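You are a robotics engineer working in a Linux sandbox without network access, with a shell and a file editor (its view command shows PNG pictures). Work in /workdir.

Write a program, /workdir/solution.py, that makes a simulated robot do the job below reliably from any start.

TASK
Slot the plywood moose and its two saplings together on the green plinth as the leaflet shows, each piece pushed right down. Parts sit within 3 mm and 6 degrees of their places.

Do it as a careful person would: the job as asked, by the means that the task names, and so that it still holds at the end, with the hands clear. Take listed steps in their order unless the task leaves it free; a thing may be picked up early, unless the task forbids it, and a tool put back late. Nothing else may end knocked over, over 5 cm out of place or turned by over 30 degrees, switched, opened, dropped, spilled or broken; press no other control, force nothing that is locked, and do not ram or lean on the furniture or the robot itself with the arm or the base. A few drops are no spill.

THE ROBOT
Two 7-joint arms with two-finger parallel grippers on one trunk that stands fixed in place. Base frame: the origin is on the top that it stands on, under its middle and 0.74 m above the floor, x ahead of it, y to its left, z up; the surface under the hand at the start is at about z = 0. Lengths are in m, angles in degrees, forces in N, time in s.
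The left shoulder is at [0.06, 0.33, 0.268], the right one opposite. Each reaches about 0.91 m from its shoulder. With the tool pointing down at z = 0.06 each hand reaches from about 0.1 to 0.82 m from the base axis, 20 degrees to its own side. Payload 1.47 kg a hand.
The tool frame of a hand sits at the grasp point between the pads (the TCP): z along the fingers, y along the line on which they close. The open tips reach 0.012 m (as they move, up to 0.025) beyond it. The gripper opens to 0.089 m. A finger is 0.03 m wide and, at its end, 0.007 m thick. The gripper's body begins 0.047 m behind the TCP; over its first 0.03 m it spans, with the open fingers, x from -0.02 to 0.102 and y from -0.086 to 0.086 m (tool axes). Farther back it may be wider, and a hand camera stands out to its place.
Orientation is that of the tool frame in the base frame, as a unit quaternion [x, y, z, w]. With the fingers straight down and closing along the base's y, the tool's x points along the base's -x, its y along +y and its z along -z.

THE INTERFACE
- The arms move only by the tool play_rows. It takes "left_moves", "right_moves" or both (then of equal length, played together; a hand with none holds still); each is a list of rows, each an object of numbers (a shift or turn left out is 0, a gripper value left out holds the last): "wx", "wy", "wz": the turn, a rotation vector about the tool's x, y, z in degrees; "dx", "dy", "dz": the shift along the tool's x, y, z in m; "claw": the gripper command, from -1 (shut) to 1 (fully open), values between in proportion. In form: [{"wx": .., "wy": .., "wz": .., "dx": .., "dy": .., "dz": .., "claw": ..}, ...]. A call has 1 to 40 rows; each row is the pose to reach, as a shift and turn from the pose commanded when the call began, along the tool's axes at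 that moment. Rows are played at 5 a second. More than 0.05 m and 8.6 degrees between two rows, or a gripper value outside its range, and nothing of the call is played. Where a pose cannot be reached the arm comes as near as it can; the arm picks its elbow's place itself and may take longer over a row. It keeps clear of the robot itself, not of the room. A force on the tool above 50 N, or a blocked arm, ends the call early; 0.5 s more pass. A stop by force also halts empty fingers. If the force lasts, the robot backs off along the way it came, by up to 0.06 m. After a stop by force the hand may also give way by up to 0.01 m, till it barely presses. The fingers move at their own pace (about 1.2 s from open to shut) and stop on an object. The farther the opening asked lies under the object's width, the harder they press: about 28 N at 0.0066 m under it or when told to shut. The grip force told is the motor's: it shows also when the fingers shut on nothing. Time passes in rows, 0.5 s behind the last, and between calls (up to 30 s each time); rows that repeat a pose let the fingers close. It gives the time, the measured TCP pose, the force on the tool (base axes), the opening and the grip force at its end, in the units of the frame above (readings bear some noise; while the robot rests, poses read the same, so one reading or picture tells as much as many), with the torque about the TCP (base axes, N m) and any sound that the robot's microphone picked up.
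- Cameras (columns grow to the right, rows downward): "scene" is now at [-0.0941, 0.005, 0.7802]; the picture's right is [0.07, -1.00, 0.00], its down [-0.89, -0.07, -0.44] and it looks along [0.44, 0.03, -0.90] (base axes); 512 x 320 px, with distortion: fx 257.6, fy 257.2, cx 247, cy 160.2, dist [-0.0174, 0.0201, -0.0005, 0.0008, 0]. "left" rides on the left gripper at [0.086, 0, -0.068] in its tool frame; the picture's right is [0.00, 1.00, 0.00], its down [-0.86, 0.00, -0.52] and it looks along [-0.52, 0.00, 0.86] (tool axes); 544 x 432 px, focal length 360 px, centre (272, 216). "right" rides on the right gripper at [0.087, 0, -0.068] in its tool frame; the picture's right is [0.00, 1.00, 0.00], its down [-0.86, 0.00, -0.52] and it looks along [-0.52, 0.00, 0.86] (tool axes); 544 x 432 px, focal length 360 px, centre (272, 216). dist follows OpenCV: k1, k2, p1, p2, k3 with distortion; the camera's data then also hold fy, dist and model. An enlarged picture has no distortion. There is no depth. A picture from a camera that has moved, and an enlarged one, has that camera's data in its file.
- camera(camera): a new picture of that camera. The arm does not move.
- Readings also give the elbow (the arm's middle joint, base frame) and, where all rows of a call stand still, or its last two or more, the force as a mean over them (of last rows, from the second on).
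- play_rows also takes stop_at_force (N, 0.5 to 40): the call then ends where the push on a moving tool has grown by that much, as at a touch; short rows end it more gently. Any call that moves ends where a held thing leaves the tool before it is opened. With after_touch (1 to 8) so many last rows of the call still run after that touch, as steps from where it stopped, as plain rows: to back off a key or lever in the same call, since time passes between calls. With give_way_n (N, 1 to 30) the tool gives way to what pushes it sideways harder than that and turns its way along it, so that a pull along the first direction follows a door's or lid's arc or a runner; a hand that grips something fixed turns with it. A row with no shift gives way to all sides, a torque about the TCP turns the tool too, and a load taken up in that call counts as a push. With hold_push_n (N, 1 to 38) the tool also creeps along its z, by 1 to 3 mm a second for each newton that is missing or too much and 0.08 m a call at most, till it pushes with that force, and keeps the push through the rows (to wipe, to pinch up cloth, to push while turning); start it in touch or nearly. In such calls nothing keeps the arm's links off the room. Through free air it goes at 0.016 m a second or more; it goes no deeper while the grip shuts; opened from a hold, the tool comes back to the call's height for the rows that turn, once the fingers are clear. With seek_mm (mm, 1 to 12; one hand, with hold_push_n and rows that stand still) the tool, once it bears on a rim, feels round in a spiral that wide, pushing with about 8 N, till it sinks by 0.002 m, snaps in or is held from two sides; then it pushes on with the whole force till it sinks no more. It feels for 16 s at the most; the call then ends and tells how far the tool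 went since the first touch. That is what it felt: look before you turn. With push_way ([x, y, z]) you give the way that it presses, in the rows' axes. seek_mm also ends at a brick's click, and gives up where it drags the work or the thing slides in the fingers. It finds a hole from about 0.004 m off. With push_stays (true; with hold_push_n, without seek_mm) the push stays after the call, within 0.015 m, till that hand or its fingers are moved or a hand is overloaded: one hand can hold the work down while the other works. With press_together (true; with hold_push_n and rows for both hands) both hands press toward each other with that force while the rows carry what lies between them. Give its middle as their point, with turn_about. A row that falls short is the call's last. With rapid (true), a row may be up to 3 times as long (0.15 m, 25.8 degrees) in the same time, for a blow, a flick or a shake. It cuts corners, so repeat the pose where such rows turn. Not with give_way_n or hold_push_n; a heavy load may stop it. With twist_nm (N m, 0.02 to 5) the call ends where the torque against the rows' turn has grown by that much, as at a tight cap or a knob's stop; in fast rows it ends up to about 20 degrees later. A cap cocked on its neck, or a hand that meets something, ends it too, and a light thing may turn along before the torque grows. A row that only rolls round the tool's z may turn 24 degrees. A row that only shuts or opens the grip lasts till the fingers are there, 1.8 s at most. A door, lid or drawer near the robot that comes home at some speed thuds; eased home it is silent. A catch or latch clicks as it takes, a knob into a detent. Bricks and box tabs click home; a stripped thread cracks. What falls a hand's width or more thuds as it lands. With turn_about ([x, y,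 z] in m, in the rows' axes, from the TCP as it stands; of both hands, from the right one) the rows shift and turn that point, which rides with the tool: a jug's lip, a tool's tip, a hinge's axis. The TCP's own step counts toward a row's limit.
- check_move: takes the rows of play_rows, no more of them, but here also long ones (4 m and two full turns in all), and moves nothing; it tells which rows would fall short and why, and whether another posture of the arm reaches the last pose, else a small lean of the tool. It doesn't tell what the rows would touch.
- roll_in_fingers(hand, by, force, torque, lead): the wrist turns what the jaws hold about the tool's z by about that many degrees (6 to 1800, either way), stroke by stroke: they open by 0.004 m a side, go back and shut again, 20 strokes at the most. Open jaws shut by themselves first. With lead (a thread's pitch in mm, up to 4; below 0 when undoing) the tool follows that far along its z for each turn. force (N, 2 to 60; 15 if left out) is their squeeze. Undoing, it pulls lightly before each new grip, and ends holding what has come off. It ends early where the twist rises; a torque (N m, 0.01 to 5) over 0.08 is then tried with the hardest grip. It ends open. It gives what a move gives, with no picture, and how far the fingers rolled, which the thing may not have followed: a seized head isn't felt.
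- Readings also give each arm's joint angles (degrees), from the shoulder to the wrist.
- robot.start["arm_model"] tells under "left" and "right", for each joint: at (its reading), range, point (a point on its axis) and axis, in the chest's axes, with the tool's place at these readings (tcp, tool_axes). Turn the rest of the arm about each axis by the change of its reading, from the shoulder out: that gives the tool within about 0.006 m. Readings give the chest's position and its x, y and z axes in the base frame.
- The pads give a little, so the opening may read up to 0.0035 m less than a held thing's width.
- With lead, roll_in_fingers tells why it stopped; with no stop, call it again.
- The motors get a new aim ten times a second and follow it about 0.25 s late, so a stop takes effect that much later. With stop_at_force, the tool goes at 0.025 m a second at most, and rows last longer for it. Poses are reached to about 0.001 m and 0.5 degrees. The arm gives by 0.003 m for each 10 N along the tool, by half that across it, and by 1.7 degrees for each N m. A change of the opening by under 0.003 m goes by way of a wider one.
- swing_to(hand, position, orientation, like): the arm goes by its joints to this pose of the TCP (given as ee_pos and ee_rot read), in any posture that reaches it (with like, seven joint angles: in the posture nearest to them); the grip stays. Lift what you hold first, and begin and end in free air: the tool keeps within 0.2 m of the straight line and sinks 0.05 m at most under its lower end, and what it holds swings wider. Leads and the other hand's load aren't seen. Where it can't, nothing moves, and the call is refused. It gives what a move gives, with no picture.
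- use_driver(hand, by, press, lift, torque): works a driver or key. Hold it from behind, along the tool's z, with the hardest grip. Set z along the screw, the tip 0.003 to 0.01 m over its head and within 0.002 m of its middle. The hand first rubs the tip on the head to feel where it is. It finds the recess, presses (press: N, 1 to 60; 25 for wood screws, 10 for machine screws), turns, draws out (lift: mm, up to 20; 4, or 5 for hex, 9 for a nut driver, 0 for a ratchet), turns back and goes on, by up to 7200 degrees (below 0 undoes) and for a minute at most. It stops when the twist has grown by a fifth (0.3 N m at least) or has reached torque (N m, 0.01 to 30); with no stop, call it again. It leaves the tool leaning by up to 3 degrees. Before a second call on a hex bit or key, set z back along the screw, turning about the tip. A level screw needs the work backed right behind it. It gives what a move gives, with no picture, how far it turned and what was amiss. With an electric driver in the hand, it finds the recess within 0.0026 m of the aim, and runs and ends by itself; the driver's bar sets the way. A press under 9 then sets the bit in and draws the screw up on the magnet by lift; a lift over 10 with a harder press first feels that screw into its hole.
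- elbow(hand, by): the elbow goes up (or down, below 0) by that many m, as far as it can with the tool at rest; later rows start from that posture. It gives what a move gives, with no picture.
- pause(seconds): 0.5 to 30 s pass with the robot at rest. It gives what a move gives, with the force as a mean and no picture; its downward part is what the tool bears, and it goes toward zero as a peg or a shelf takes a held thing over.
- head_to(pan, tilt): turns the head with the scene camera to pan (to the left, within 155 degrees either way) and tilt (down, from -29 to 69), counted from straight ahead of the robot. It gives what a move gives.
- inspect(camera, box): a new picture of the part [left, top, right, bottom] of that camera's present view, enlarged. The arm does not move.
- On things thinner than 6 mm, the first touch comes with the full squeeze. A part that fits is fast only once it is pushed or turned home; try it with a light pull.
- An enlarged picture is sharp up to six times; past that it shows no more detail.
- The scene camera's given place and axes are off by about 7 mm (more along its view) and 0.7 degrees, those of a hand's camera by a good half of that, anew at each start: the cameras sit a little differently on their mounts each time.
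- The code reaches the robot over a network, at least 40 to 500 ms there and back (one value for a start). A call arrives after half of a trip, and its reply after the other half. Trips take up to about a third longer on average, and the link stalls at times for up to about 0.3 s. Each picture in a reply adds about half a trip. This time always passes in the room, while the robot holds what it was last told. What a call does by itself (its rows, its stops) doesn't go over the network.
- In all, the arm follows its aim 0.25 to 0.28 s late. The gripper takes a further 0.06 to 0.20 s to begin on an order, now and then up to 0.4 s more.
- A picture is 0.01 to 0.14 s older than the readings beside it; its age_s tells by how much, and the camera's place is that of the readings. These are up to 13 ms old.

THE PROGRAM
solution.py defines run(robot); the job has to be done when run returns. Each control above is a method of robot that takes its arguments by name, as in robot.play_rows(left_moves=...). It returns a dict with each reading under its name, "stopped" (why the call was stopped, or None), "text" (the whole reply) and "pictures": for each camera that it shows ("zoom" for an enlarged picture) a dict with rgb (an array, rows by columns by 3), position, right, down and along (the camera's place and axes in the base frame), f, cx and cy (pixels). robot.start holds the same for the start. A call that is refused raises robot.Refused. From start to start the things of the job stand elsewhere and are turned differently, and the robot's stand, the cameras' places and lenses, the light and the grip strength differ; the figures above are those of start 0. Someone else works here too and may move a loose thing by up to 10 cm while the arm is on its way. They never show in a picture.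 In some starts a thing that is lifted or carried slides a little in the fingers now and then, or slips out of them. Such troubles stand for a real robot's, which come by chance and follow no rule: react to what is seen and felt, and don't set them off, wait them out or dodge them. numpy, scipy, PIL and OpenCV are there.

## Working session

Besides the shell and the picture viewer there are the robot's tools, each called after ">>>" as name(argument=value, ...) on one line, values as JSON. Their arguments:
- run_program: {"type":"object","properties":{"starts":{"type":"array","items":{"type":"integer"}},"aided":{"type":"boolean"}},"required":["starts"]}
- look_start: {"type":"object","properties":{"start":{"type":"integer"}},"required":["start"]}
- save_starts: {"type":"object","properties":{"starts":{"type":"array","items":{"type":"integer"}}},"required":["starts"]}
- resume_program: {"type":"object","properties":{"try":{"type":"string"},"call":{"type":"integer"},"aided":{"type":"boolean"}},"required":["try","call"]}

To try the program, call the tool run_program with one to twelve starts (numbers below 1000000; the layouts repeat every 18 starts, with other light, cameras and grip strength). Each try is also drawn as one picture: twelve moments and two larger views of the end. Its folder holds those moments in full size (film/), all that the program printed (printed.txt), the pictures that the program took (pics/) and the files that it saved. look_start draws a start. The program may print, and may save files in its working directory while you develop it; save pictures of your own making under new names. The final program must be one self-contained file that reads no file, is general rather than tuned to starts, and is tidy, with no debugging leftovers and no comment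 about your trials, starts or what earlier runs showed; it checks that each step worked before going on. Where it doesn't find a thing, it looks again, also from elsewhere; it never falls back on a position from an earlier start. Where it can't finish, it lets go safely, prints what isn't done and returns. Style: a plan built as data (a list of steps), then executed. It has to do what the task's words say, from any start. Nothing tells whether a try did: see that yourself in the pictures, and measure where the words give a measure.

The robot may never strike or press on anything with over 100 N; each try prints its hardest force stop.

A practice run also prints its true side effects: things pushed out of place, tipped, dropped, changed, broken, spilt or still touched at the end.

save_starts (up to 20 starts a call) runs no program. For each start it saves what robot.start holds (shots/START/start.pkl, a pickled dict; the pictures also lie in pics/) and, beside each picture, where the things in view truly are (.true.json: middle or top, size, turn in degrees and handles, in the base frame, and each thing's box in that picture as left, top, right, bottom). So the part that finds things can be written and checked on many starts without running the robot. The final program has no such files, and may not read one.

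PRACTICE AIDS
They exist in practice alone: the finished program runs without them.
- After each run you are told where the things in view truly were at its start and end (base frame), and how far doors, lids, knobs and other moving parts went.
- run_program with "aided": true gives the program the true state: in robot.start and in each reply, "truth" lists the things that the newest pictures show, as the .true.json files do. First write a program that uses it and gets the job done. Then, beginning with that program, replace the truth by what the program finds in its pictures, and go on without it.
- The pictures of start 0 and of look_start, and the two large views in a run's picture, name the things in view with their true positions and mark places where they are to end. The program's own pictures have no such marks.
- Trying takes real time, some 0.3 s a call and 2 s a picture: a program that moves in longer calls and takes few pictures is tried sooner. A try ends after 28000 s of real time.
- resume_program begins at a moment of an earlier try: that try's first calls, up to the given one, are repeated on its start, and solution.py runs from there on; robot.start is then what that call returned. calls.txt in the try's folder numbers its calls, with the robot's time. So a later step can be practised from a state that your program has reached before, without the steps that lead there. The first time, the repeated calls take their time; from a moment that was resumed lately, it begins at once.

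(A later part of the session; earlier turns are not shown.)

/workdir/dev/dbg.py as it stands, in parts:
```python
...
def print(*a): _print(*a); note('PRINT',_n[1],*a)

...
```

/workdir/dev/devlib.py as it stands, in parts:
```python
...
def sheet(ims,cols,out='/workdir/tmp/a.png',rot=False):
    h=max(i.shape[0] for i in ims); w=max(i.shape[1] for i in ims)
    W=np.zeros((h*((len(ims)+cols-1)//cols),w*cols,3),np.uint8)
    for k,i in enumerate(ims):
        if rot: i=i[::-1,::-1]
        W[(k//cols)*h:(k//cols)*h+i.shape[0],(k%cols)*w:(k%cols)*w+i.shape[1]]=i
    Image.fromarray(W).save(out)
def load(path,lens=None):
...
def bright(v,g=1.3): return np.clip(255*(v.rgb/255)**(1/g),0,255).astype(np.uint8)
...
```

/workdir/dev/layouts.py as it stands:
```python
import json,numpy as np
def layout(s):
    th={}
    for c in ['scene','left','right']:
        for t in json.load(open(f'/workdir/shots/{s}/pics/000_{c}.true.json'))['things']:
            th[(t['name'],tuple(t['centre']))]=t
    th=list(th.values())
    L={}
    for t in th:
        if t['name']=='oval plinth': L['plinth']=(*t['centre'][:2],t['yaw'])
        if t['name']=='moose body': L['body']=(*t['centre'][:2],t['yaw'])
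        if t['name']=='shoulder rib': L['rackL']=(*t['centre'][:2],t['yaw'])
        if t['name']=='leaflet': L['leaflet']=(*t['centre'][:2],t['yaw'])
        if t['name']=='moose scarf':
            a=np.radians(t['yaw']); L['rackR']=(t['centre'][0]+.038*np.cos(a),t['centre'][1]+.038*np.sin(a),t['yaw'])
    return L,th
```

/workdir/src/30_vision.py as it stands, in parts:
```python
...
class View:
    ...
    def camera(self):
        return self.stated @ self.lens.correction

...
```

```bash
cd /workdir; sed -n 261,510p src/80_build.py
```

```text
    def drag(self, job):
        """Draws a lying piece to a freer part of the table with the shut fingers."""
        piece = job.piece
        routes, costs = job.drags() if abs(piece.pose[2, 1]) > 0.4 else ([], [])
        for arm in self.rig.nearest_first(piece.middle) if routes else []:
            with suppress(NoWay):
                arm.set_gap(0)
                high, close, at, end, off, clear = routes[self.rig.travel(arm, routes, costs).route]
                break
        else:
            raise NoWay(f"no hand can take the {piece.name}")
        shift, arm.exit = end[:3, 3] - at[:3, 3], [close[:3, 3] - at[:3, 3], high[:3, 3] - close[:3, 3]]
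        self.scout.lose(piece)
        if arm.glide(close, pace=0.015) or arm.glide(at, pace=0.004, stop_at_force=4):
            raise Trouble(f"the fingers met something on their way to the {piece.name}")
        arm.bear_down(arm.aim, 4, rest=6)
        arm.bear_down(shifted(arm.aim, shift), 4, rest=2)
        piece.pose, arm.exit = shifted(piece.pose, shift), [off[:3, 3] - arm.aim[:3, 3], clear[:3, 3] - off[:3, 3]]
        arm.back_out()

    def regard(self, arm, views, doubt, start):
        """Finds from views how a hand holds its piece."""
        def is_held(place):
            return is_pinched(piece.shape, inv(arm.tool) @ place, arm.gap)

        piece, box = arm.held, arm.tool[:3, 3] + np.array([[-0.1], [0.1]])
        score = track([piece], start, views, self.scene, doubt)
        if score < 0.35 and not (self.scout.spot_piece(piece, views, box, max(score, 0.22) + 0.1, is_held) or score):
            raise Trouble(f"the {piece.name} is not seen in the fingers")
        arm.grip = arm.grip._replace(pose=inv(arm.tool) @ piece.pose)

    def meet(self, giver, grip):
        """Brings a held piece to where the other hand can take it with a grip, and that hand up before it."""
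        rig, taker = self.rig, self.rig.other(giver)
        places = meeting_poses(giver.grip, grip, giver.side)
        giving = [[place @ inv(giver.grip.pose) @ pose((0, 0, -back)) for back in (0, 0.08)] for place in places]
        taking = [[place @ inv(grip.pose) @ pose((0, 0, -back)) for back in (0.1, 0)] for place in places]
        postures = Room(rig, taker).postures(taking)
        chosen = rig.travel(giver, giving, least_costs(postures, len(places))).route
        taker.set_gap(min(grip.width + 14 * MM, WIDEST))
        rig.travel(taker, [taking[chosen]], may_clear=False, meeting=True)

    def hand_over(self, job, giver):
        """Passes a piece to the other hand in mid-air; tells whether that could be done."""
        rig, piece, taker = self.rig, job.piece, self.rig.other(giver)
        for grip in job.passings(giver)[:8]:
            with suppress(NoWay):
                self.meet(giver, grip)
                break
        else:
            return False
        planned = piece.pose @ inv(grip.pose)
        for back, doubt in ((0.05, spread(4, 6)), (0, spread(2.5, 3))):
            self.regard(giver, [rig.picture(arm, piece.corners) for arm in (giver, taker)], doubt, piece.pose)
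            tool = piece.pose @ inv(grip.pose)
            if np.any(np.array(gap_between(planned, tool)) > (0.02, 20)) or not can_share(piece.shape, giver.grip, grip, 0.3 * MM):
                raise Trouble(f"the {piece.name} sits otherwise in the fingers than planned")
            if back:
                taker.glide(tool @ pose((0, 0, -back)), pace=0.015, rest=2)
                taker.exit = [-0.1 * tool[:3, 2]]
        self.grasp(taker, piece, grip, tool, taker.gap)
        taker.held, taker.grip, taker.exit, giver.exit = piece, grip, [], [-0.08 * giver.aim[:3, 2]]
        giver.let_go(min(giver.grip.width + 10 * MM, WIDEST))
        giver.back_out()
        return True

    def watch(self, job, arm, seat, planned):
        """Takes the free hand to where it sees the held piece's face go into its slot; gives the hands that look on."""
        shape, hovering = job.piece.shape, shifted(seat, (job.step.depth + 4) * MM * UP)
        points = moved(hovering, shape.spaced(60) * (1, 0, 1))
        blockers = self.scout.group(self.plinth) + arm.solids(hovering @ inv(arm.grip.pose))
        headings = yaw_of(seat) + np.array([side + aside for aside in (20, -20, 0, 40, -40, 55, -55) for side in (90, -90)])
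        distance = 0.2 + (shape.high[0] - shape.low[0]) / 3
        try:
            self.rig.aim_camera(self.rig.other(arm), hovering[:3, 3] + 0.006 * UP, distance + np.array([0, 0.08, 0.18]), headings,
                                (35, 22, 50), lambda eye: 6 * hidden_share(eye, points, blockers), planned=planned, may_clear=False)
        except NoWay:
            return [arm]
        return [arm, self.rig.other(arm)]

    def measure(self, job, arm, grip, eyes):
        """Looks at the held piece and at the plinth, and brings both up to date."""
        piece = job.piece
        around = np.vstack([piece.corners, moved(job.seats[0], piece.shape.corners * (1.3, 8, 1))])
        views = [self.rig.picture(each, around) for each in eyes]
        if not self.scout.confirm(self.plinth, views):
            raise Moved(self.plinth)
        self.regard(arm, views, IN_FINGERS, arm.tool @ grip.pose @ nudge(step_between(grip.pose, arm.grip.pose) * SLIDING))

    def place(self, job, arm):
        """Takes the held piece over its slot, lowers it in, pushes it right down and lets go."""
        step, piece, grip = job.step, job.piece, arm.grip
        routes, costs = job.ways_in([grip])
        posture = self.rig.travel(arm, routes, costs)
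        eyes = self.watch(job, arm, job.seats[posture.route], [posture.angles])

        def raised(millimetres):
            return shifted(job.seats[posture.route], millimetres * MM * UP) @ inv(arm.grip.pose)

        def height():
            return (piece.pose[2, 3] - job.seats[0][2, 3]) / MM

        self.measure(job, arm, grip, eyes)
        top = routes[posture.route][0][2, 3]
        arm.exit = [(top - raised(step.depth)[2, 3]) * UP]
        arm.glide(raised(step.depth + 12), rest=0)
        arm.glide(raised(step.depth + 4), pace=0.002, rest=3)
        self.measure(job, arm, grip, eyes)
        arm.exit.insert(0, step.depth * MM * UP)
        arm.play([raised(step.depth + 3 - k) for k in range(10)] + [raised(step.depth - 6)], stop_at_force=4)
        if height() > step.depth - 3:
            arm.bear_down(arm.aim, 10, rest=4, seek_mm=3)
        if height() > step.depth - 1.5:
            raise Trouble(f"the {piece.name} did not go into its slot")
        goal = shifted(arm.aim, -(height() + 0.7) * MM * UP)
        for _ in range(3):
            arm.glide(goal, pace=0.002, rest=3, stop_at_force=max(4, step.push + 2))
            if step.push:
                arm.bear_down(arm.aim, step.push, rest=5)
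            self.measure(job, arm, grip, eyes)
            if height() < 0.8 and gap_between(job.nearest_seat, piece.pose)[1] < 3:
                break
            goal = raised(-0.7)
        else:
            raise Trouble(f"the {piece.name} did not go right down")
        arm.exit = [0.03 * UP, max(0, top - arm.aim[2, 3] - 0.03) * UP]
        arm.let_go(grip.width + RELEASE_SLACK)
        piece.support = self.plinth
        arm.back_out()
        views = [self.rig.picture(each, self.scout.extent(self.plinth)) for each in eyes]
        self.scout.confirm(self.plinth, views)
        self.check(job, views)

    def check(self, job, views):
        """Makes sure from views that a piece sits in its seat."""
        piece = job.piece
        if not best_fit([piece], [piece.pose, job.nearest_seat], views, self.scene, spread(1.5, 1.5)) or not job.is_seated:
            self.scout.lose(piece)
            raise Trouble(f"the {piece.name} is not seen in its seat")
        piece.pose = job.nearest_seat

    def set_down(self, job, arm):
        """Lowers the held piece onto a free part of the table and lets go."""
        piece, places = job.piece, []
        for x, y, yaw in product((0.2, 0.28, 0.36), np.arange(-0.36, 0.37, 0.06), range(0, 360, 90)):
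            place = upright(x, y, 0, yaw) @ pose(turn=TOOL_DOWN) @ arm.grip.pose
            places.append(shifted(place, -min(moved(place, piece.shape.corners)[:, 2].min(), -tip_reach(arm.gap) - MM) * UP))
        spots = np.array([moved(place, piece.shape.corners)[:, :2] for place in places])
        costs = 5 * tightness(job.free_table(spots.reshape(-1, 2)).reshape(len(places), -1).min(axis=1) / 3 - 0.008)
        routes = [job.route(place, arm.grip) for place in places]
        high, close, at = routes[self.rig.travel(arm, routes, costs).route]
        arm.exit = [0.05 * UP, high[:3, 3] - close[:3, 3]]
        arm.glide(close, rest=0)
        arm.glide(at, pace=0.004, stop_at_force=4)
        arm.let_go(min(arm.grip.width + 14 * MM, WIDEST))
        self.scout.lose(piece)
        arm.back_out()

    def advance(self, job):
        """Does the next thing that brings a piece nearer to its seat."""
        piece, arm = job.piece, self.rig.holder()
        if self.scout.strayed:
            self.scout.relocate()
        elif piece not in self.scene:
            self.scout.find_loose(piece)
            piece.support = self.plinth if job.is_seated else None
        elif arm is None:
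            if not self.fetch(job):
                self.drag(job)
        elif arm.grip.on_top and job.placing_costs([arm.grip])[arm][0] < np.inf:
            self.place(job, arm)
        elif not self.hand_over(job, arm):
            self.set_down(job, arm)

    def carry_out(self, job):
        """Gets a piece into its seat, whatever goes wrong on the way."""
        used = 0
        for _ in range(MOST_MOVES):
            self.rig.whim = used / 3
            try:
                self.rig.back_off()
                if job.piece.support is self.plinth:
                    return
                self.advance(job)
            except Trouble as trouble:
                used += trouble.weight
                print(f"{job.step.piece}: {trouble}")
                if isinstance(trouble, Moved):
                    self.scout.strayed = trouble.base
                if used >= ATTEMPTS:
                    break
        raise Trouble(f"the {job.step.piece} could not be put in its place")

    def prepare(self):
        """Finds the kit and settles which way the moose will face."""
        for _ in range(3):
            try:
                self.rig.back_off()
                self.scout.find_kit()
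                return self.choose_heading()
            except Trouble as trouble:
                print(trouble)
        raise Trouble("the kit was not found")

    def review(self):
        """Looks at the finished moose from all round, and sees to any piece that has left its seat."""
        around = self.scout.extent(self.plinth)
        views = self.scout.look_round(around.mean(axis=0), (0.34, 0.42), (30, 45, 60), around, yaw_of(self.plinth.pose) + 45)
        if not self.scout.confirm(self.plinth, views):
            return
        for job in self.jobs:
            with suppress(Trouble):
                self.check(job, views)
        for job in self.jobs:
            self.carry_out(job)

    def withdraw(self):
        """Puts down whatever is still held and takes both hands away."""
        for job in self.jobs:
            with suppress(Trouble):
                self.rig.back_off()
                if self.rig.holder() and self.rig.holder().held is job.piece:
                    self.set_down(job, self.rig.holder())
        for arm in self.rig.arms.values():
            with suppress(Trouble):
                self.rig.park(arm)


def run(robot):
    builder = Builder(robot)
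    try:
        builder.prepare()
        for job in builder.jobs:
            builder.carry_out(job)
        builder.review()
    except Trouble as trouble:
        print(f"Stopped: {trouble}.")
    builder.withdraw()
    undone = [job.step.piece for job in builder.jobs if job.piece.support is not builder.plinth]
    print(f"Not in place: {', '.join(undone)}." if undone else "All pieces are in place.")
```

```bash
cd /workdir; cat dev/dbg.py dev/drop.py dev/setup.py dev/evfind.py dev/lg.sh; ls runs/019_start17 | head -30
```

```text
# ---- dev helpers
import pickle, time, os
np.set_printoptions(precision=3, suppress=True, linewidth=200)
_LOG=open('log.txt','w',buffering=1); _n=[0,0]; _T0=time.time(); _RIG=[None]
_print=print
def note(*a): _print(*a,file=_LOG)
def mmdeg(s): return np.r_[s[:3]*1000,np.degrees(s[3:])].round(1)
_call=Rig.call
def _logged_call(self,control,**k):
    _RIG[0]=self; _n[1]+=1; was={n:a.angles for n,a in self.arms.items()}
    try: r=_call(self,control,**k)
    except Trouble as e: note(f'  [{_n[1]}] RAISED',control,e); raise
    if control=='swing_to':
        a=self.arms[k['hand']]; note(f"  [{_n[1]}] t={r['t']:.0f}/{time.time()-_T0:.0f} swing {k['hand']}",np.array(k['position']),a.angles.round(),'off',np.abs(a.angles-k['like']).max().round(),r['stopped'] or '')
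    elif r.get('stopped') and 'as much as was asked' not in r['stopped'] and 'it sank' not in r['stopped']: note(f'  [{_n[1]}] stopped',control,r['stopped'])
    if control=='play_rows':
        for a in self.arms.values():
            if abs(a.angles[2]-was[a.name][2])>8: note(f'  [{_n[1]}] ELBOW',a.name,was[a.name].round(),a.angles.round())
    import re
    m=re.search(r'[^\n]*(sound|thud|click)[^\n]*',r['text'])
    if m: note(f'  [{_n[1]}] SOUND',m.group(0)[:200])
    return r
Rig.call=_logged_call
_picture=Rig.picture
def _kept(self,arm,around=None):
    v=_picture(self,arm,around); _n[0]+=1; v.n=_n[0]
    pic=dict(position=v.stated[:3,3],right=v.stated[:3,0],down=v.stated[:3,1],along=v.stated[:3,2],f=v.focal,cx=v.centre[0]+.5,cy=v.centre[1]+.5,rgb=v.rgb.astype(np.uint8))
    pickle.dump(dict(pic=pic,corr=v.lens.correction,cast=v.lens.cast,arm=arm.name,call=_n[1],tool=arm.tool,blockers=[b.pose for b in v.blockers[-10:]],links=[b.pose for b in v.blockers[:-10]],scene=[(p.name,p.pose) for p in self.scene]),open(f'v{_n[0]:03d}.pkl','wb'))
    return v
Rig.picture=_kept
_best_fit=best_fit
def best_fit(parts,starts,views,scene,doubt,reaches=FINE,floor=0.25):
    o=parts[0].pose; r=_best_fit(parts,starts,views,scene,doubt,reaches,floor)
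    if parts[0].name!='trial' and (r or floor<=0.3 and len(starts)>0): note(f'  [{_n[1]}] fit',parts[0].name,len(parts),'v',[v.n for v in views],f'{r:.2f}',mmdeg(step_between(o,parts[0].pose)) if r else f'({likeness(parts,views,scene):.2f})')
    return r
_ident=Scout.identify
def _identify(self,stand,missing,views):
    r=_ident(self,stand,missing,views); note('  identify',[(p.name,round(float(s),2)) for s,p,_ in r]); return r
Scout.identify=_identify
_cal=Scout.calibrate
def _calibrate(self):
    r=_cal(self); note('  calibrate',r,[(mmdeg(step_between(np.eye(4),a.lens.correction)),a.lens.cast) for a in self.rig.arms.values()],self.plinth.pose[:3,3],yaw_of(self.plinth.pose)); return r
Scout.calibrate=_calibrate


_B=[None]
def keep(b):
    parts=[b.plinth]+b.scout.stands+b.scout.pieces
    d=dict(call=_n[1],parts=[(p.name,p.pose,parts.index(p.support) if p.support else None,p in b.scene) for p in parts],width=b.rig.width,front=b.rig.front,
      arms={n:(a.lens.correction,a.lens.cast,a.aim,parts.index(a.held) if a.held else None,tuple(a.grip) if a.grip else None) for n,a in b.rig.arms.items()},
      reply={k:v for k,v in b.rig.reply.items() if k not in('pictures','truth')},
      start={k:v for k,v in b.rig.robot.start.items() if k in('arm_model','chest position')})
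    pickle.dump(d,open(f'state{_n[1]:03d}.pkl','wb'))
def _wrap(cls,name,before=None,after=None):
    f=getattr(cls,name)
    def g(self,*a,**k):
        if before: before(self,*a,**k)
        r=f(self,*a,**k)
        if after: after(self,r,*a,**k)
        return r
    setattr(cls,name,g)
def _off(job): return mmdeg(step_between(job.nearest_seat,job.piece.pose))
def _gdesc(g): return f'w{g.width*1000:.0f} c{g.cost:.1f} top={g.on_top} tips={(inv(g.pose)@pose((0,0,tip_reach(g.width))))[:3,3]*1000} z={g.pose[2,:3].round(2)}'
def _stage(n): return lambda b,job,*a,**k:(note(f'{n} {job.step.piece} [{_n[1]}] t={b.rig.reply["t"]:.0f}'),keep(b))
for _m in ('fetch','place','hand_over','set_down','drag'): _wrap(Builder,_m,_stage(_m.upper()))
_wrap(Builder,'review',lambda b:(note('REVIEW'),keep(b)))
_wrap(Scout,'find_loose',lambda s,p:(note('FIND',p.name,_n[1]),keep(_B[0])),lambda s,r,p:note('  found',moved(p.pose,(p.shape.low+p.shape.high)[[0,0,1]]*(0.5,0,0.5)),'normal',p.pose[:3,1],[np.round(t.get('centre'),3).tolist() for t in _TR[0] if p.name[:3] in str(t.get('name'))]))
_wrap(Scout,'relocate',lambda s:note('RELOCATE',s.strayed.name))
_wrap(Builder,'__init__',None,lambda b,r,*a:_B.__setitem__(0,b))
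_wrap(Builder,'measure',None,lambda b,r,job,arm,grip,eyes:note('  measured',len(eyes),'slide',mmdeg(step_between(grip.pose,arm.grip.pose)),'seat',_off(job),'F',arm.reading('contact_force')))
_wrap(Builder,'grasp',lambda b,arm,p,g,tool,gap:note('  grasp',arm.name,_gdesc(g),'toolz',tool[:3,2].round(2),'open',round(gap*1000)),lambda b,r,arm,p,g,tool,gap:note('  gap',arm.gap*1000,mmdeg(step_between(tool,arm.tool)),arm.reading('contact_force')))
_sg=Arm.set_gap
def _set_gap(self,gap):
    _sg(self,gap)
    if gap==0: note('    shut to',round(self.gap*1000,1),self.reading('contact_force'))
Arm.set_gap=_set_gap
_wrap(Arm,'bear_down',None,lambda a,r,goal,*x,**k:a.held or note('    bore down',a.name,a.tool[:3,3],'toolz',a.tool[:3,2].round(2),'off',(a.tool[:3,3]-goal[:3,3])*1000,a.reading('contact_force'),r))
_chk=Builder.check
def _check(self,job,views):
    p=job.piece; o=p.pose; _best_fit([p],[p.pose,job.nearest_seat],views,self.scene,spread(1.5,1.5)); note('  CHECK',job.step.piece,_off(job)); p.pose=o
    _chk(self,job,views)
Builder.check=_check
_pl=Arm.play
def _play(self,goals,gap=None,**o):
    r=_pl(self,goals,gap,**o)
    if o and self.held and _B[0]:
        job=next(j for j in _B[0].jobs if j.piece is self.held)
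        if gap_between(job.nearest_seat,job.piece.pose)[0]<0.08: note('    ',list(o)[:2],(r or '')[:25],_off(job),self.reading('contact_force'))
    return r
Arm.play=_play
_TR=[[]]
_wrap(Rig,'call',None,lambda s,r,*a,**k:r.get('truth') and _TR.__setitem__(0,r['truth']))
def print(*a): _print(*a); note('PRINT',_n[1],*a)

_run=run
def run(robot):
    try: _run(robot)
    except Exception as e:
        import traceback; note(traceback.format_exc()); _print('CRASH',repr(e))
# ---- practice only: lets pieces fall, to exercise the recovery
_dice=np.random.default_rng(int(abs(time.time()*1000))%100000); _dropped={}
DROP_SHARE=float('0.5')
def _maybe_drop(b,job,arm,where):
    plan=_dropped.setdefault(job,_dice.choice(['none','lift','mid','seat'],p=[1-DROP_SHARE]+[DROP_SHARE/3]*3))
    if plan==where:
        _dropped[job]='done'; note('TESTDROP',job.step.piece,where,job.piece.pose[:3,3])
        if where=='mid':
            d=(job.seats[0][:3,3]-arm.tool[:3,3])*(1,1,0); d*=min(_dice.uniform(.2,.8),0.1/norm(d))
            arm.glide(shifted(arm.aim,d+0.02*UP))
        arm.play([shifted(arm.aim,k*np.r_[_dice.normal(size=2)*0.0,0]) for k in range(2)],gap=min(arm.gap+0.012,WIDEST))
        arm.set_gap(0); b.rig.call('pause',seconds=1)
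_pc=Builder.place
def _place(self,job,arm):
    _maybe_drop(self,job,arm,'lift'); _maybe_drop(self,job,arm,'mid'); _pc(self,job,arm)
Builder.place=_place
_wrap(Builder,'watch',lambda b,job,arm,*a:(_dropped.get(job)=='seat' and arm.glide(shifted(arm.aim,np.r_[_dice.normal(size=2)*0.015,0])),_maybe_drop(b,job,arm,'seat')))

_forced=set(); FORCE_DRAG=float('0.6')
_tk=Planner.takings
def _takings(self):
    if self.piece.is_loose and abs(self.piece.pose[2,1])>0.4 and self not in _forced:
        _forced.add(self)
        if _dice.random()<FORCE_DRAG: note('TESTFORCEDRAG'); return []
    return _tk(self)
Planner.takings=_takings
_faked={}
def _fake(b,job,base,key):
    if _faked.setdefault(key,_dice.integers(11))==b.jobs.index(job) and base is not None:
        _faked[key]=-1; a=_dice.uniform(0,6.28); d=_dice.uniform(.03,.06)*np.array([np.cos(a),np.sin(a),0])
        note('TESTFAKEMOVE',base.name,base.pose[:3,3],d); carry(b.scout.group(base),base.pose,shifted(base.pose,d)@upright(0,0,0,_dice.normal()*8))
_wrap(Builder,'fetch',lambda b,job:job.piece.support and _fake(b,job,job.piece.support,'stand'))
_wrap(Builder,'place',lambda b,job,arm:_fake(b,job,b.plinth,'plinth'))
import sys,time; sys.path.insert(0,'/workdir/dev')
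from devlib import *
from mock import Mock
def setup(s,robot=None):
    b=Builder(robot or Mock(s)); G=truth_groups(s)
    b.plinth.pose=G['plinth'][0].pose; b.scene.append(b.plinth)
    for k in ('rackL','rackR','holder'):
        st=G[k][0]; b.scout.stands.append(st)
        for q in G[k][1:]:
            p=next(p for p in b.scout.pieces if p.name==q.name and not p.support); p.pose,p.support=q.pose,st
        b.scene.extend(b.scout.group(st)); b.scout.widen_room(st)
    return b
import devlib
def blind():
    devlib.best_fit=lambda *a,**k: 0.7
    devlib.note=lambda *a: None
    devlib.keep=lambda *a: None
_setup=setup
def setup(s):
    m=Mock(s); b=_setup(s,m); m.rig=b.rig; return b
BL=[]
_w=Builder.watch
def _watch(self,job,*a):
    r=_w(self,job,*a)
    if len(r)<2: BL.append(job.step.piece)
    return r
Builder.watch=_watch
_g=Builder.grasp
def _grasp(self,arm,piece,grip,*a):
    self.rig.robot.width=grip.width; _g(self,arm,piece,grip,*a)
Builder.grasp=_grasp
def restore(run,call):
    d=pickle.load(open(f'/workdir/runs/{run}/state{call:03d}.pkl','rb')); m=Mock(0); m.start.update(d['start']); m.start.update(d['reply']); m.state=dict(m.start)
    b=Builder(m); m.rig=b.rig; ns=len(d['parts'])-12
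    b.scout.stands=[Part(n,SHAPES[n],p) for n,p,_,_ in d['parts'][1:1+ns]]
    parts=[b.plinth]+b.scout.stands+b.scout.pieces
    for q,(n,p,s,i) in zip(parts,d['parts']):
        q.pose,q.support=p,None if s is None else parts[s]
        if i: b.scene.append(q)
    b.rig.width,b.rig.front=d['width'],d['front']
    for n,(c,cast,aim,h,g) in d['arms'].items():
        a=b.rig.arms[n]; a.lens.correction,a.lens.cast,a.aim,a.held,a.grip=c,cast,aim,None if h is None else parts[h],Grip(*g) if g else None
    return b
# replays every recorded search (far and close) with the present code
import sys,time,re; sys.path.insert(0,'/workdir/dev')
from devlib import *
half=int(sys.argv[1]); k=0
for run in sorted(glob.glob('/workdir/runs/01[789]_*')+glob.glob('/workdir/runs/02*_*')):
    if sys.argv[2:] and not any(a in run for a in sys.argv[2:]) or not os.path.exists(run+'/log.txt'): continue
    txt=open(run+'/log.txt').read()
    for m in re.finditer(r'FIND ([a-z ]+) \d+\n((?:  .*\n)*?)  found \[([^\]]*)\]',txt):
        name=m.group(1); truth=np.array(m.group(3).split(),float); fits=re.findall(r'fit [a-z ]+ 1 v \[([^\]]*)\] (\S+)',m.group(2))
        if len(fits)>4: continue
        k+=1
        if k%2!=half: continue
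        out=[]
        for j,(ns,old) in enumerate(fits[-2:]):
            vs=[load(f'{run}/v{int(n):03d}.pkl') for n in ns.split(',')]
            for v in vs: v.lens.cast=v.d['cast']
            sc=scene_of(vs[0]); p=Part(name,PIECES[name],np.eye(4)); t=time.time()
            things=cKDTree(np.vstack([q.cloud for q in sc])); ro=[q.middle for q in sc]
            def ok(pl):
                pts=moved(pl,p.shape.walls); return min(pts[:,2].min(),things.query(pts)[0].min())<.012 and norm(ro-moved(pl,p.shape.middle),axis=1).min()>.006
            c=vs[0].camera; tgt=c[:3,3]+c[:3,2]*(0.04-c[2,3])/c[2,2]
            box=np.c_[tgt[:2]+np.array([[-.3],[.3]]),(0.003,.22)] if j==0 else truth+np.array([[-.06],[.06]])
            r=best_fit([p],hunt(p.shape,vs,sc,box,np.random.default_rng(1),ok),vs,sc,spread(5,8),(4,)+FINE,0.17)
            out.append(f'{old}->{r:.2f} d={norm(p.middle-truth)*1000:.0f} {time.time()-t:.0f}s')
        print(run[-10:],name,truth,p.middle,out,flush=True)
#!/bin/bash
# lg.sh run from-pattern [lines]
grep -v ' swing ' runs/$1/log.txt | grep -v ELBOW | grep -A${3:-40} -m1 -- "$2" | cut -c1-190
calls.txt
film
film.png
log.txt
pics
printed.txt
solution.py
state049.pkl
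state058.pkl
state077.pkl
state083.pkl
state092.pkl
state111.pkl
state122.pkl
state146.pkl
state155.pkl
state169.pkl
state189.pkl
state198.pkl
state219.pkl
state229.pkl
state233.pkl
state406.pkl
v001.pkl
v002.pkl
v003.pkl
v004.pkl
v005.pkl
v006.pkl
v007.pkl
```

```bash
cd /workdir; cat dev/devlib.py dev/smoke.py dev/dry.py; cat runs/019_start17/printed.txt | cut -c1-220 | tail -30
```

```text
import glob,sys,pickle,os
from PIL import Image
for f in sorted(glob.glob('/workdir/src/*.py')): exec(compile(open(f).read(),f,'exec'))
np.set_printoptions(precision=3,suppress=True,linewidth=160)
def draw(view,parts,scene,scale=1,gain=1.3,reach=0.5e-3):
    im=np.clip(255*(view.rgb/255)**(1/gain),0,255).astype(np.uint8)
    im=cv2.resize(im,None,fx=scale,fy=scale,interpolation=cv2.INTER_CUBIC)
    p,t=visible_edges(view,parts,scene)
    if len(p)>4:
        n,o,w=match_edges(view,p,t,reach); px,_=view.project(p); ppm=pixels_per_metre(view,p)
        for q,oo,ww in zip(px,o,w):
            ok=ww>0.2 and abs(oo)<max(0.8,0.3e-3*ppm)
            c=((q+0.5)*scale-0.5).round().astype(int)
            im[max(c[1],0):c[1]+1+(scale>1),max(c[0],0):c[0]+1+(scale>1)]=(0,255,255) if ok else (255,0,255)
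    return im
def sheet(ims,cols,out='/workdir/tmp/a.png',rot=False):
    h=max(i.shape[0] for i in ims); w=max(i.shape[1] for i in ims)
    W=np.zeros((h*((len(ims)+cols-1)//cols),w*cols,3),np.uint8)
    for k,i in enumerate(ims):
        if rot: i=i[::-1,::-1]
        W[(k//cols)*h:(k//cols)*h+i.shape[0],(k%cols)*w:(k%cols)*w+i.shape[1]]=i
    Image.fromarray(W).save(out)
def load(path,lens=None):
    d=pickle.load(open(path,'rb'))
    if lens is None:
        lens=Lens(); lens.correction=d.get('corr',np.eye(4))
    v=View(d['pic'],d['pic']['position'],lens); v.d=d
    shapes=[PAD,PAD,FINGER_BACK,FINGER_BACK]+[PAD,PAD,FINGER_BACK,FINGER_BACK,GRIPPER_BODY,CAMERA_HOUSING]
    if len(d['blockers'])==10: v.blockers=[Part('hand',s,p) for s,p in zip(shapes,d['blockers'])]
    v.blockers+=[Part('arm',LINK_BLOCK,p) for p in d.get('links',[])]
    return v
def bright(v,g=1.3): return np.clip(255*(v.rgb/255)**(1/g),0,255).astype(np.uint8)
def mmdeg(s): return np.r_[s[:3]*1000,np.degrees(s[3:])].round(2)
ORDER={'rackL':['leg','belly rib','shoulder rib','leg','belly rib'],'rackR':['sapling','scarf','sapling','muzzle','antlers']}
def truth_groups(s):
    from layouts import layout
    L,th=layout(s%18); G={}
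    G['plinth']=[Part('plinth',PLINTH,upright(*L['plinth'][:2],0,L['plinth'][2]))]
    for r in ORDER:
        T=upright(*L[r][:2],0,L[r][2]); G[r]=[Part('rack',RACK,T)]
        for u,n in zip(RACK_SLOTS,ORDER[r]):
            G[r].append(Part(n,PIECES[n],T@pose((u*MM-(n=='leg')*.0005,0,.012),turn('y',5*(n=='leg'))@turn('z',90))))
    T=upright(*L['body'][:2],0,L['body'][2])
    G['holder']=[Part('holder',BODY_HOLDER,T@pose((-.0262,0,0))),Part('body',PIECES['body'],T@pose((-.0465,0,.012)))]
    return G
SHAPES=dict(PIECES,plinth=PLINTH,rack=RACK,holder=BODY_HOLDER)
def scene_of(v): return [Part(n,SHAPES[n],p) for n,p in v.d['scene']]
def views_of(run):
    vs=[load(f) for f in sorted(glob.glob(run+'/v*.pkl'))]
    for k,v in enumerate(vs): v.lens.cast=v.d['cast']; v.n=k+1
    return vs
def face_map(v,part,scale=6,margin=8,side=None):
    """the view rectified onto the part's camera-facing face, with the outline drawn"""
    sh=part.shape; lo,hi=sh.low/MM-margin,sh.high/MM+margin
    y=np.sign(moved(inv(part.pose),v.camera[:3,3])[1])*sh.half
    X,Z=np.meshgrid(np.arange(lo[0],hi[0],1/scale),np.arange(hi[1],lo[1],-1/scale))
    px,_=v.project(moved(part.pose,np.dstack([X*MM,X*0+y,Z*MM])))
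    im=cv2.remap(np.clip(255*(v.rgb/255)**(1/1.6),0,255).astype(np.uint8),px.astype(np.float32),None,cv2.INTER_CUBIC)
    for x,z in sh.rim/MM: cv2.circle(im,(int(round((x-lo[0])*scale)),int(round((hi[1]-z)*scale))),1,(0,255,255),-1)
    return im
# runs the built solution.py on the mock, with the true layout and blind fits
import sys,os; sys.path.insert(0,'/workdir/dev')
from devlib import truth_groups
from mock import Mock
import numpy as np
os.makedirs('/workdir/tmp/smoke',exist_ok=True); os.chdir('/workdir/tmp/smoke')
G={}; exec(compile(open('/workdir/solution.py').read(),'solution.py','exec'),G)
s=int(sys.argv[1]) if sys.argv[1:] else 0; m=Mock(s)
def find_kit(sc):
    m.rig=sc.rig; T=truth_groups(s); sc.plinth.pose=T['plinth'][0].pose; sc.scene.append(sc.plinth)
    for k in ('rackL','rackR','holder'):
        st=G['Part'](T[k][0].name,G['RACK' if 'rack' in k else 'BODY_HOLDER'],T[k][0].pose); sc.stands.append(st)
        for q in T[k][1:]:
            p=next(p for p in sc.pieces if p.name==q.name and not p.support); p.pose,p.support=q.pose,st
        sc.scene.extend(sc.group(st)); sc.widen_room(st)
G['Scout'].find_kit=find_kit; G['best_fit']=lambda *a,**k:0.7
g=G['Builder'].grasp
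def grasp(self,arm,piece,grip,*a): m.width=grip.width; g(self,arm,piece,grip,*a)
G['Builder'].grasp=grasp
m.state['t']=0
G['run'](m); print(m.calls,'calls',m.log)
import sys; sys.path.insert(0,'dev')
from setup import *
blind()
for s in map(int,sys.argv[1:]) if sys.argv[1:] else range(18):
    t=time.time(); b=setup(s); b.choose_heading(); out=[]
    for job in b.jobs:
        n=b.rig.robot.swings; p=job.piece
        try:
            b.fetch(job); o=b.rig.holder().name[0]
            while p.support is not b.plinth: b.advance(job); o+='>'*(p.support is None)
            out.append(f'{o}{b.rig.robot.swings-n}')
        except Trouble as e:
            import traceback; out.append('['+','.join(f.name for f in traceback.extract_tb(e.__traceback__)[1:4])+' '+str(e)[4:9]+']')
            for a in b.rig.arms.values(): a.held=None
            b.rig.back_off()
            p.pose=job.seats[0]; p.support=b.plinth
            if p not in b.scene: b.scene.append(p)
    print(s,' '.join(out),f'{time.time()-t:.0f}s',b.rig.robot.log[:2],'blindwatch',BL,flush=True); BL.clear()
sapling: the rack is not where it was
leg: the leg slipped out of the fingers
body: the body slipped out of the fingers
body: no hand can take the body
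body: no hand can take the body
body: no hand can take the body
body: no hand can take the body
body: no hand can take the body
body: no hand can take the body
body: no hand can take the body
body: no hand can take the body
body: no hand can take the body
Stopped: the body could not be put in its place.
Not in place: body, belly rib, belly rib, shoulder rib, scarf, muzzle, antlers.
```

```bash
cd /workdir; dev/lg.sh 019_start17 'TESTDROP body' 50; cat dev/evland.py; cat dev/dropsim.py
```

```text
TESTDROP body seat [0.21  0.033 0.143]
  [232] SOUND heard: thud
  [233] RAISED play_rows the body slipped out of the fingers
PRINT 233 body: the body slipped out of the fingers
FIND body 233
  [245] fit body 1 v [75, 76, 77, 78] 0.18 [ 42.6 -16.7  39.7 -30.3   5.3 151.4]
  [257] fit body 1 v [75, 76, 77, 78] 0.20 [ -31.3    2.3   40.8 -174.6    1.9  -38.6]
  [281] fit body 1 v [87, 88, 89, 90] 0.25 [-157.9  234.7   29.6    2.7    5.8  -20.8]
  [295] fit body 1 v [87, 88, 89, 90] 0.69 [ 9.7  5.1 -6.9 -1.3 -6.2 -5.6]
  [321] fit body 1 v [99, 100, 101, 102] 0.00 (0.01)
  [334] fit body 1 v [103, 104, 105, 106] 0.20 [ 10.6 -14.6  40.4 -30.6  14.  150.6]
  [346] fit body 1 v [103, 104, 105, 106] 0.18 [ 131.2   -4.7   26.9   29.1  -15.4 -176.1]
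  [364] fit body 1 v [115, 116] 0.26 [  16.6 -209.1    8.5   68.7  -59.8  -60.1]
  [376] fit body 1 v [115, 116] 0.21 [-31.8   0.7   0.7 -11.3   0.8  -3.8]
  [400] fit body 1 v [125, 126, 127, 128] 0.42 [ 175.  -330.3   74.8  -49.2  -84.4  -90.1]
  [403] fit body 1 v [125, 126, 127, 128] 0.23 [ 103.5   -6.    17.5   21.    -0.  -178.8]
  [406] fit body 1 v [130] 0.71 [ 130.6   32.7  -62.2   26.6 -123.4   18.6]
  found [ 0.447 -0.802  0.102] normal [-1.    -0.001 -0.008] [[0.254, 0.015, 0.065]]
FETCH body [406] t=1058
DRAG body [406] t=1058
PRINT 406 body: no hand can take the body
FETCH body [406] t=1058
DRAG body [406] t=1058
PRINT 406 body: no hand can take the body
FETCH body [406] t=1058
DRAG body [406] t=1058
PRINT 406 body: no hand can take the body
FETCH body [406] t=1058
DRAG body [406] t=1058
PRINT 406 body: no hand can take the body
FETCH body [406] t=1058
DRAG body [406] t=1058
PRINT 406 body: no hand can take the body
FETCH body [406] t=1058
DRAG body [406] t=1058
PRINT 406 body: no hand can take the body
FETCH body [406] t=1058
DRAG body [406] t=1058
PRINT 406 body: no hand can take the body
FETCH body [406] t=1058
DRAG body [406] t=1058
PRINT 406 body: no hand can take the body
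FETCH body [406] t=1058
DRAG body [406] t=1058
PRINT 406 body: no hand can take the body
PRINT 406 Stopped: the body could not be put in its place.
PRINT 408 Not in place: body, belly rib, belly rib, shoulder rib, scarf, muzzle, antlers.
import sys; sys.path.insert(0,'/workdir/dev')
from dropsim import *
blind()
def gd(g): return f'w{g.width*1000:.0f} c{g.cost:.1f} top={int(g.on_top)}'
cases=pickle.load(open('/workdir/tmp/landings.pkl','rb')); half=int(sys.argv[1]); only=list(map(int,sys.argv[2:]))
from layouts import layout
for q,n in enumerate(only or range(len(cases))):
    if q%2!=half: continue
    s,k,flip,kind,E=cases[n]
    b=stage(s,k,flip); job=b.jobs[k]; p=job.piece; p.pose,p.support=E,None; t=time.time(); settle(p)
    out=f'{n} {s} {p.name} {kind} {p.middle.round(2)} tilt{np.degrees(np.arccos(min(1,abs(E[2,1])))):.0f} '
    for rep in range(4):
        opts=job.takings()
        if opts: out+=f'{opts[0].cost:.1f} {opts[0].arm.name} '+gd(opts[0].grip); break
        old=p.middle
        try: b.drag(job)
        except Trouble as e: out+=f'NONE slides={len(list(job.slides()))} routes={len(job.drags()[0])}'; break
        p.pose=land(b,p,shifted(p.pose,0.002*UP),np.zeros(6),layout(s)[0]['leaflet']); settle(p); b.scene.append(p); out+=f'DRAG{((p.middle-old)*100).round()[:2]} '
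    else: out+='NONE'
    print(out,f'{time.time()-t:.0f}s',b.rig.robot.log[:1] or '',flush=True)
"""Own small physics model (from my measured outlines): where does a piece land when it slips on the way?"""
import sys; sys.path.insert(0,'/workdir/dev')
from setup import *
import mujoco
def ears(loop):
    P=[np.array(p) for p in loop]; out=[]
    cr=lambda a,b,c:(b[0]-a[0])*(c[1]-a[1])-(b[1]-a[1])*(c[0]-a[0])
    if sum(cr(P[0],P[i],P[i+1]) for i in range(1,len(P)-1))<0: P=P[::-1]
    while len(P)>3:
        best=None
        for i in range(len(P)):
            a,b,c=P[i-1],P[i],P[(i+1)%len(P)]
            if cr(a,b,c)<-1e-12: continue
            if any(cr(a,b,p)>1e-12 and cr(b,c,p)>1e-12 and cr(c,a,p)>-1e-12 for p in P if not(p is a or p is b or p is c)): continue
            q=norm(a-c)
            if best is None or q<best[0]: best=q,i
        i=best[1]; t=[P[i-1],P[i],P[(i+1)%len(P)]]
        if cr(*t)>1e-7: out.append(t)
        P.pop(i)
    return out+([P] if cr(*P)>1e-7 else [])
def meshes(name,sh):
    polys=[sh.loops[0]] if name=='plinth' else ears(sh.loops[0]); laid=inv(sh.unlaid)
    return [moved(laid,[(x,y,z) for x,z in t for y in(-sh.half,sh.half)]) for t in polys]
M={n:meshes(n,s) for n,s in SHAPES.items()}
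ASSET=''.join(f'<mesh name="{n}{k}" vertex="{" ".join("%.5f"%v for v in m.ravel())}"/>' for n,ms in M.items() for k,m in enumerate(ms))
def body(name,T,free):
    q=Rotation.from_matrix(T[:3,:3]).as_quat()[[3,0,1,2]]
    return f'<body pos="{" ".join(map(str,T[:3,3]))}" quat="{" ".join(map(str,q))}">'+('<freejoint/>' if free else '')+''.join(f'<geom type="mesh" mesh="{name}{k}"/>' for k in range(len(M[name])))+'</body>'
def land(b,piece,T,vel,leaf):
    L=upright(leaf[0],leaf[1],0,leaf[2])
    xml=f'''<mujoco><option timestep="0.001" cone="elliptic"/><default><geom friction="0.6 0.005 0.0005" condim="4" density="600" solref="0.005 1"/></default><asset>{ASSET}</asset><worldbody>
    <geom type="plane" size="2 2 .1"/><geom type="box" pos="0.75 0 0.2" size="0.05 1 0.2"/><geom type="cylinder" pos="0.02 0 0.03" size="0.04 0.03"/>
    <geom type="cylinder" pos="0.06 0.33 0.1" size="0.05 0.1"/><geom type="cylinder" pos="0.06 -0.33 0.1" size="0.05 0.1"/>
    <geom type="box" pos="{leaf[0]} {leaf[1]} 0.12" size="0.003 0.2 0.135" euler="0 25 0"/>
    {body(piece.name,T,True)}{"".join(body(p.name,p.pose,False) for p in b.scene if p is not piece)}</worldbody></mujoco>'''
    m=mujoco.MjModel.from_xml_string(xml); d=mujoco.MjData(m); d.qvel[:]=vel
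    for k in range(40):
        mujoco.mj_step(m,d,100)
        if k>3 and np.abs(d.qvel).max()<0.02: break
    return pose(d.qpos[:3],Rotation.from_quat(d.qpos[[4,5,6,3]]).as_matrix())
def stage(s,k,flip):
    b=setup(s); b.plinth.pose=b.plinth.pose@(HALF_TURN if flip else np.eye(4))
    for j in b.jobs[:k]: j.piece.pose,j.piece.support=j.seats[0],b.plinth
    return b
if __name__=='__main__':
    from layouts import layout
    blind(); dice=np.random.default_rng(1); cases=[]
    for s in range(18):
        b=setup(s); p0=b.plinth.pose; b.choose_heading(); flip=not np.allclose(p0,b.plinth.pose); leaf=layout(s)[0]['leaflet']
        for k in range(11):
            b=stage(s,k,flip); job=b.jobs[k]; p=job.piece; seat=job.nearest_seat
            kind=dice.choice(['lift','way','seat'],p=[.25,.6,.15]); T=resting_pose(p); vel=np.zeros(6); vel[3:]=dice.normal(size=3)*1.5
            top=max(0.13,max(q.corners[:,2].max() for q in b.scout.group(b.plinth))+0.03)
            if kind=='lift': T=shifted(T,dice.uniform(.04,.12)*UP)
            else:
                u=1 if kind=='seat' else dice.random(); way=(seat[:3,3]-T[:3,3])*(1,1,0)
                T=upright(*(T[:2,3]+u*way[:2]+dice.normal(size=2)*(0.003 if kind=='seat' else 0.02)),0.13+(top-.13)*min(1,1.5*u),yaw_of(seat) if kind=='seat' else dice.uniform(0,360))
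                if kind=='way': vel[:3]=way*np.sin(np.pi*u)*dice.uniform(.5,1.2)
            T=T@nudge(np.r_[0,0,0,dice.normal(size=3)*.04])
            E=land(b,p,T,vel,leaf); cases.append((s,k,flip,kind,E))
        print(s,[c[4][:3,3].round(2).tolist() for c in cases[-3:]],flush=True)
    pickle.dump(cases,open('/workdir/tmp/landings.pkl','wb'))
```

```bash
cd /workdir; cat > tmp/t1.py <<'E'
import sys; sys.path.insert(0,'/workdir/dev')
from devlib import *
run='/workdir/runs/019_start17'
vs=[load(f'{run}/v{n:03d}.pkl') for n in (75,76,77,78,87,88,89,90)]
sheet([bright(v) for v in vs],3)
for v in vs: print(v.camera[:3,3])
E
python3 tmp/t1.py
```

```text
[ 0.067 -0.067  0.405]
[ 0.247 -0.18   0.405]
[0.443 0.017 0.406]
[0.246 0.126 0.441]
[ 0.182 -0.116  0.416]
[ 0.359 -0.396  0.416]
[ 0.557 -0.201  0.416]
[ 0.361 -0.003  0.416]
```

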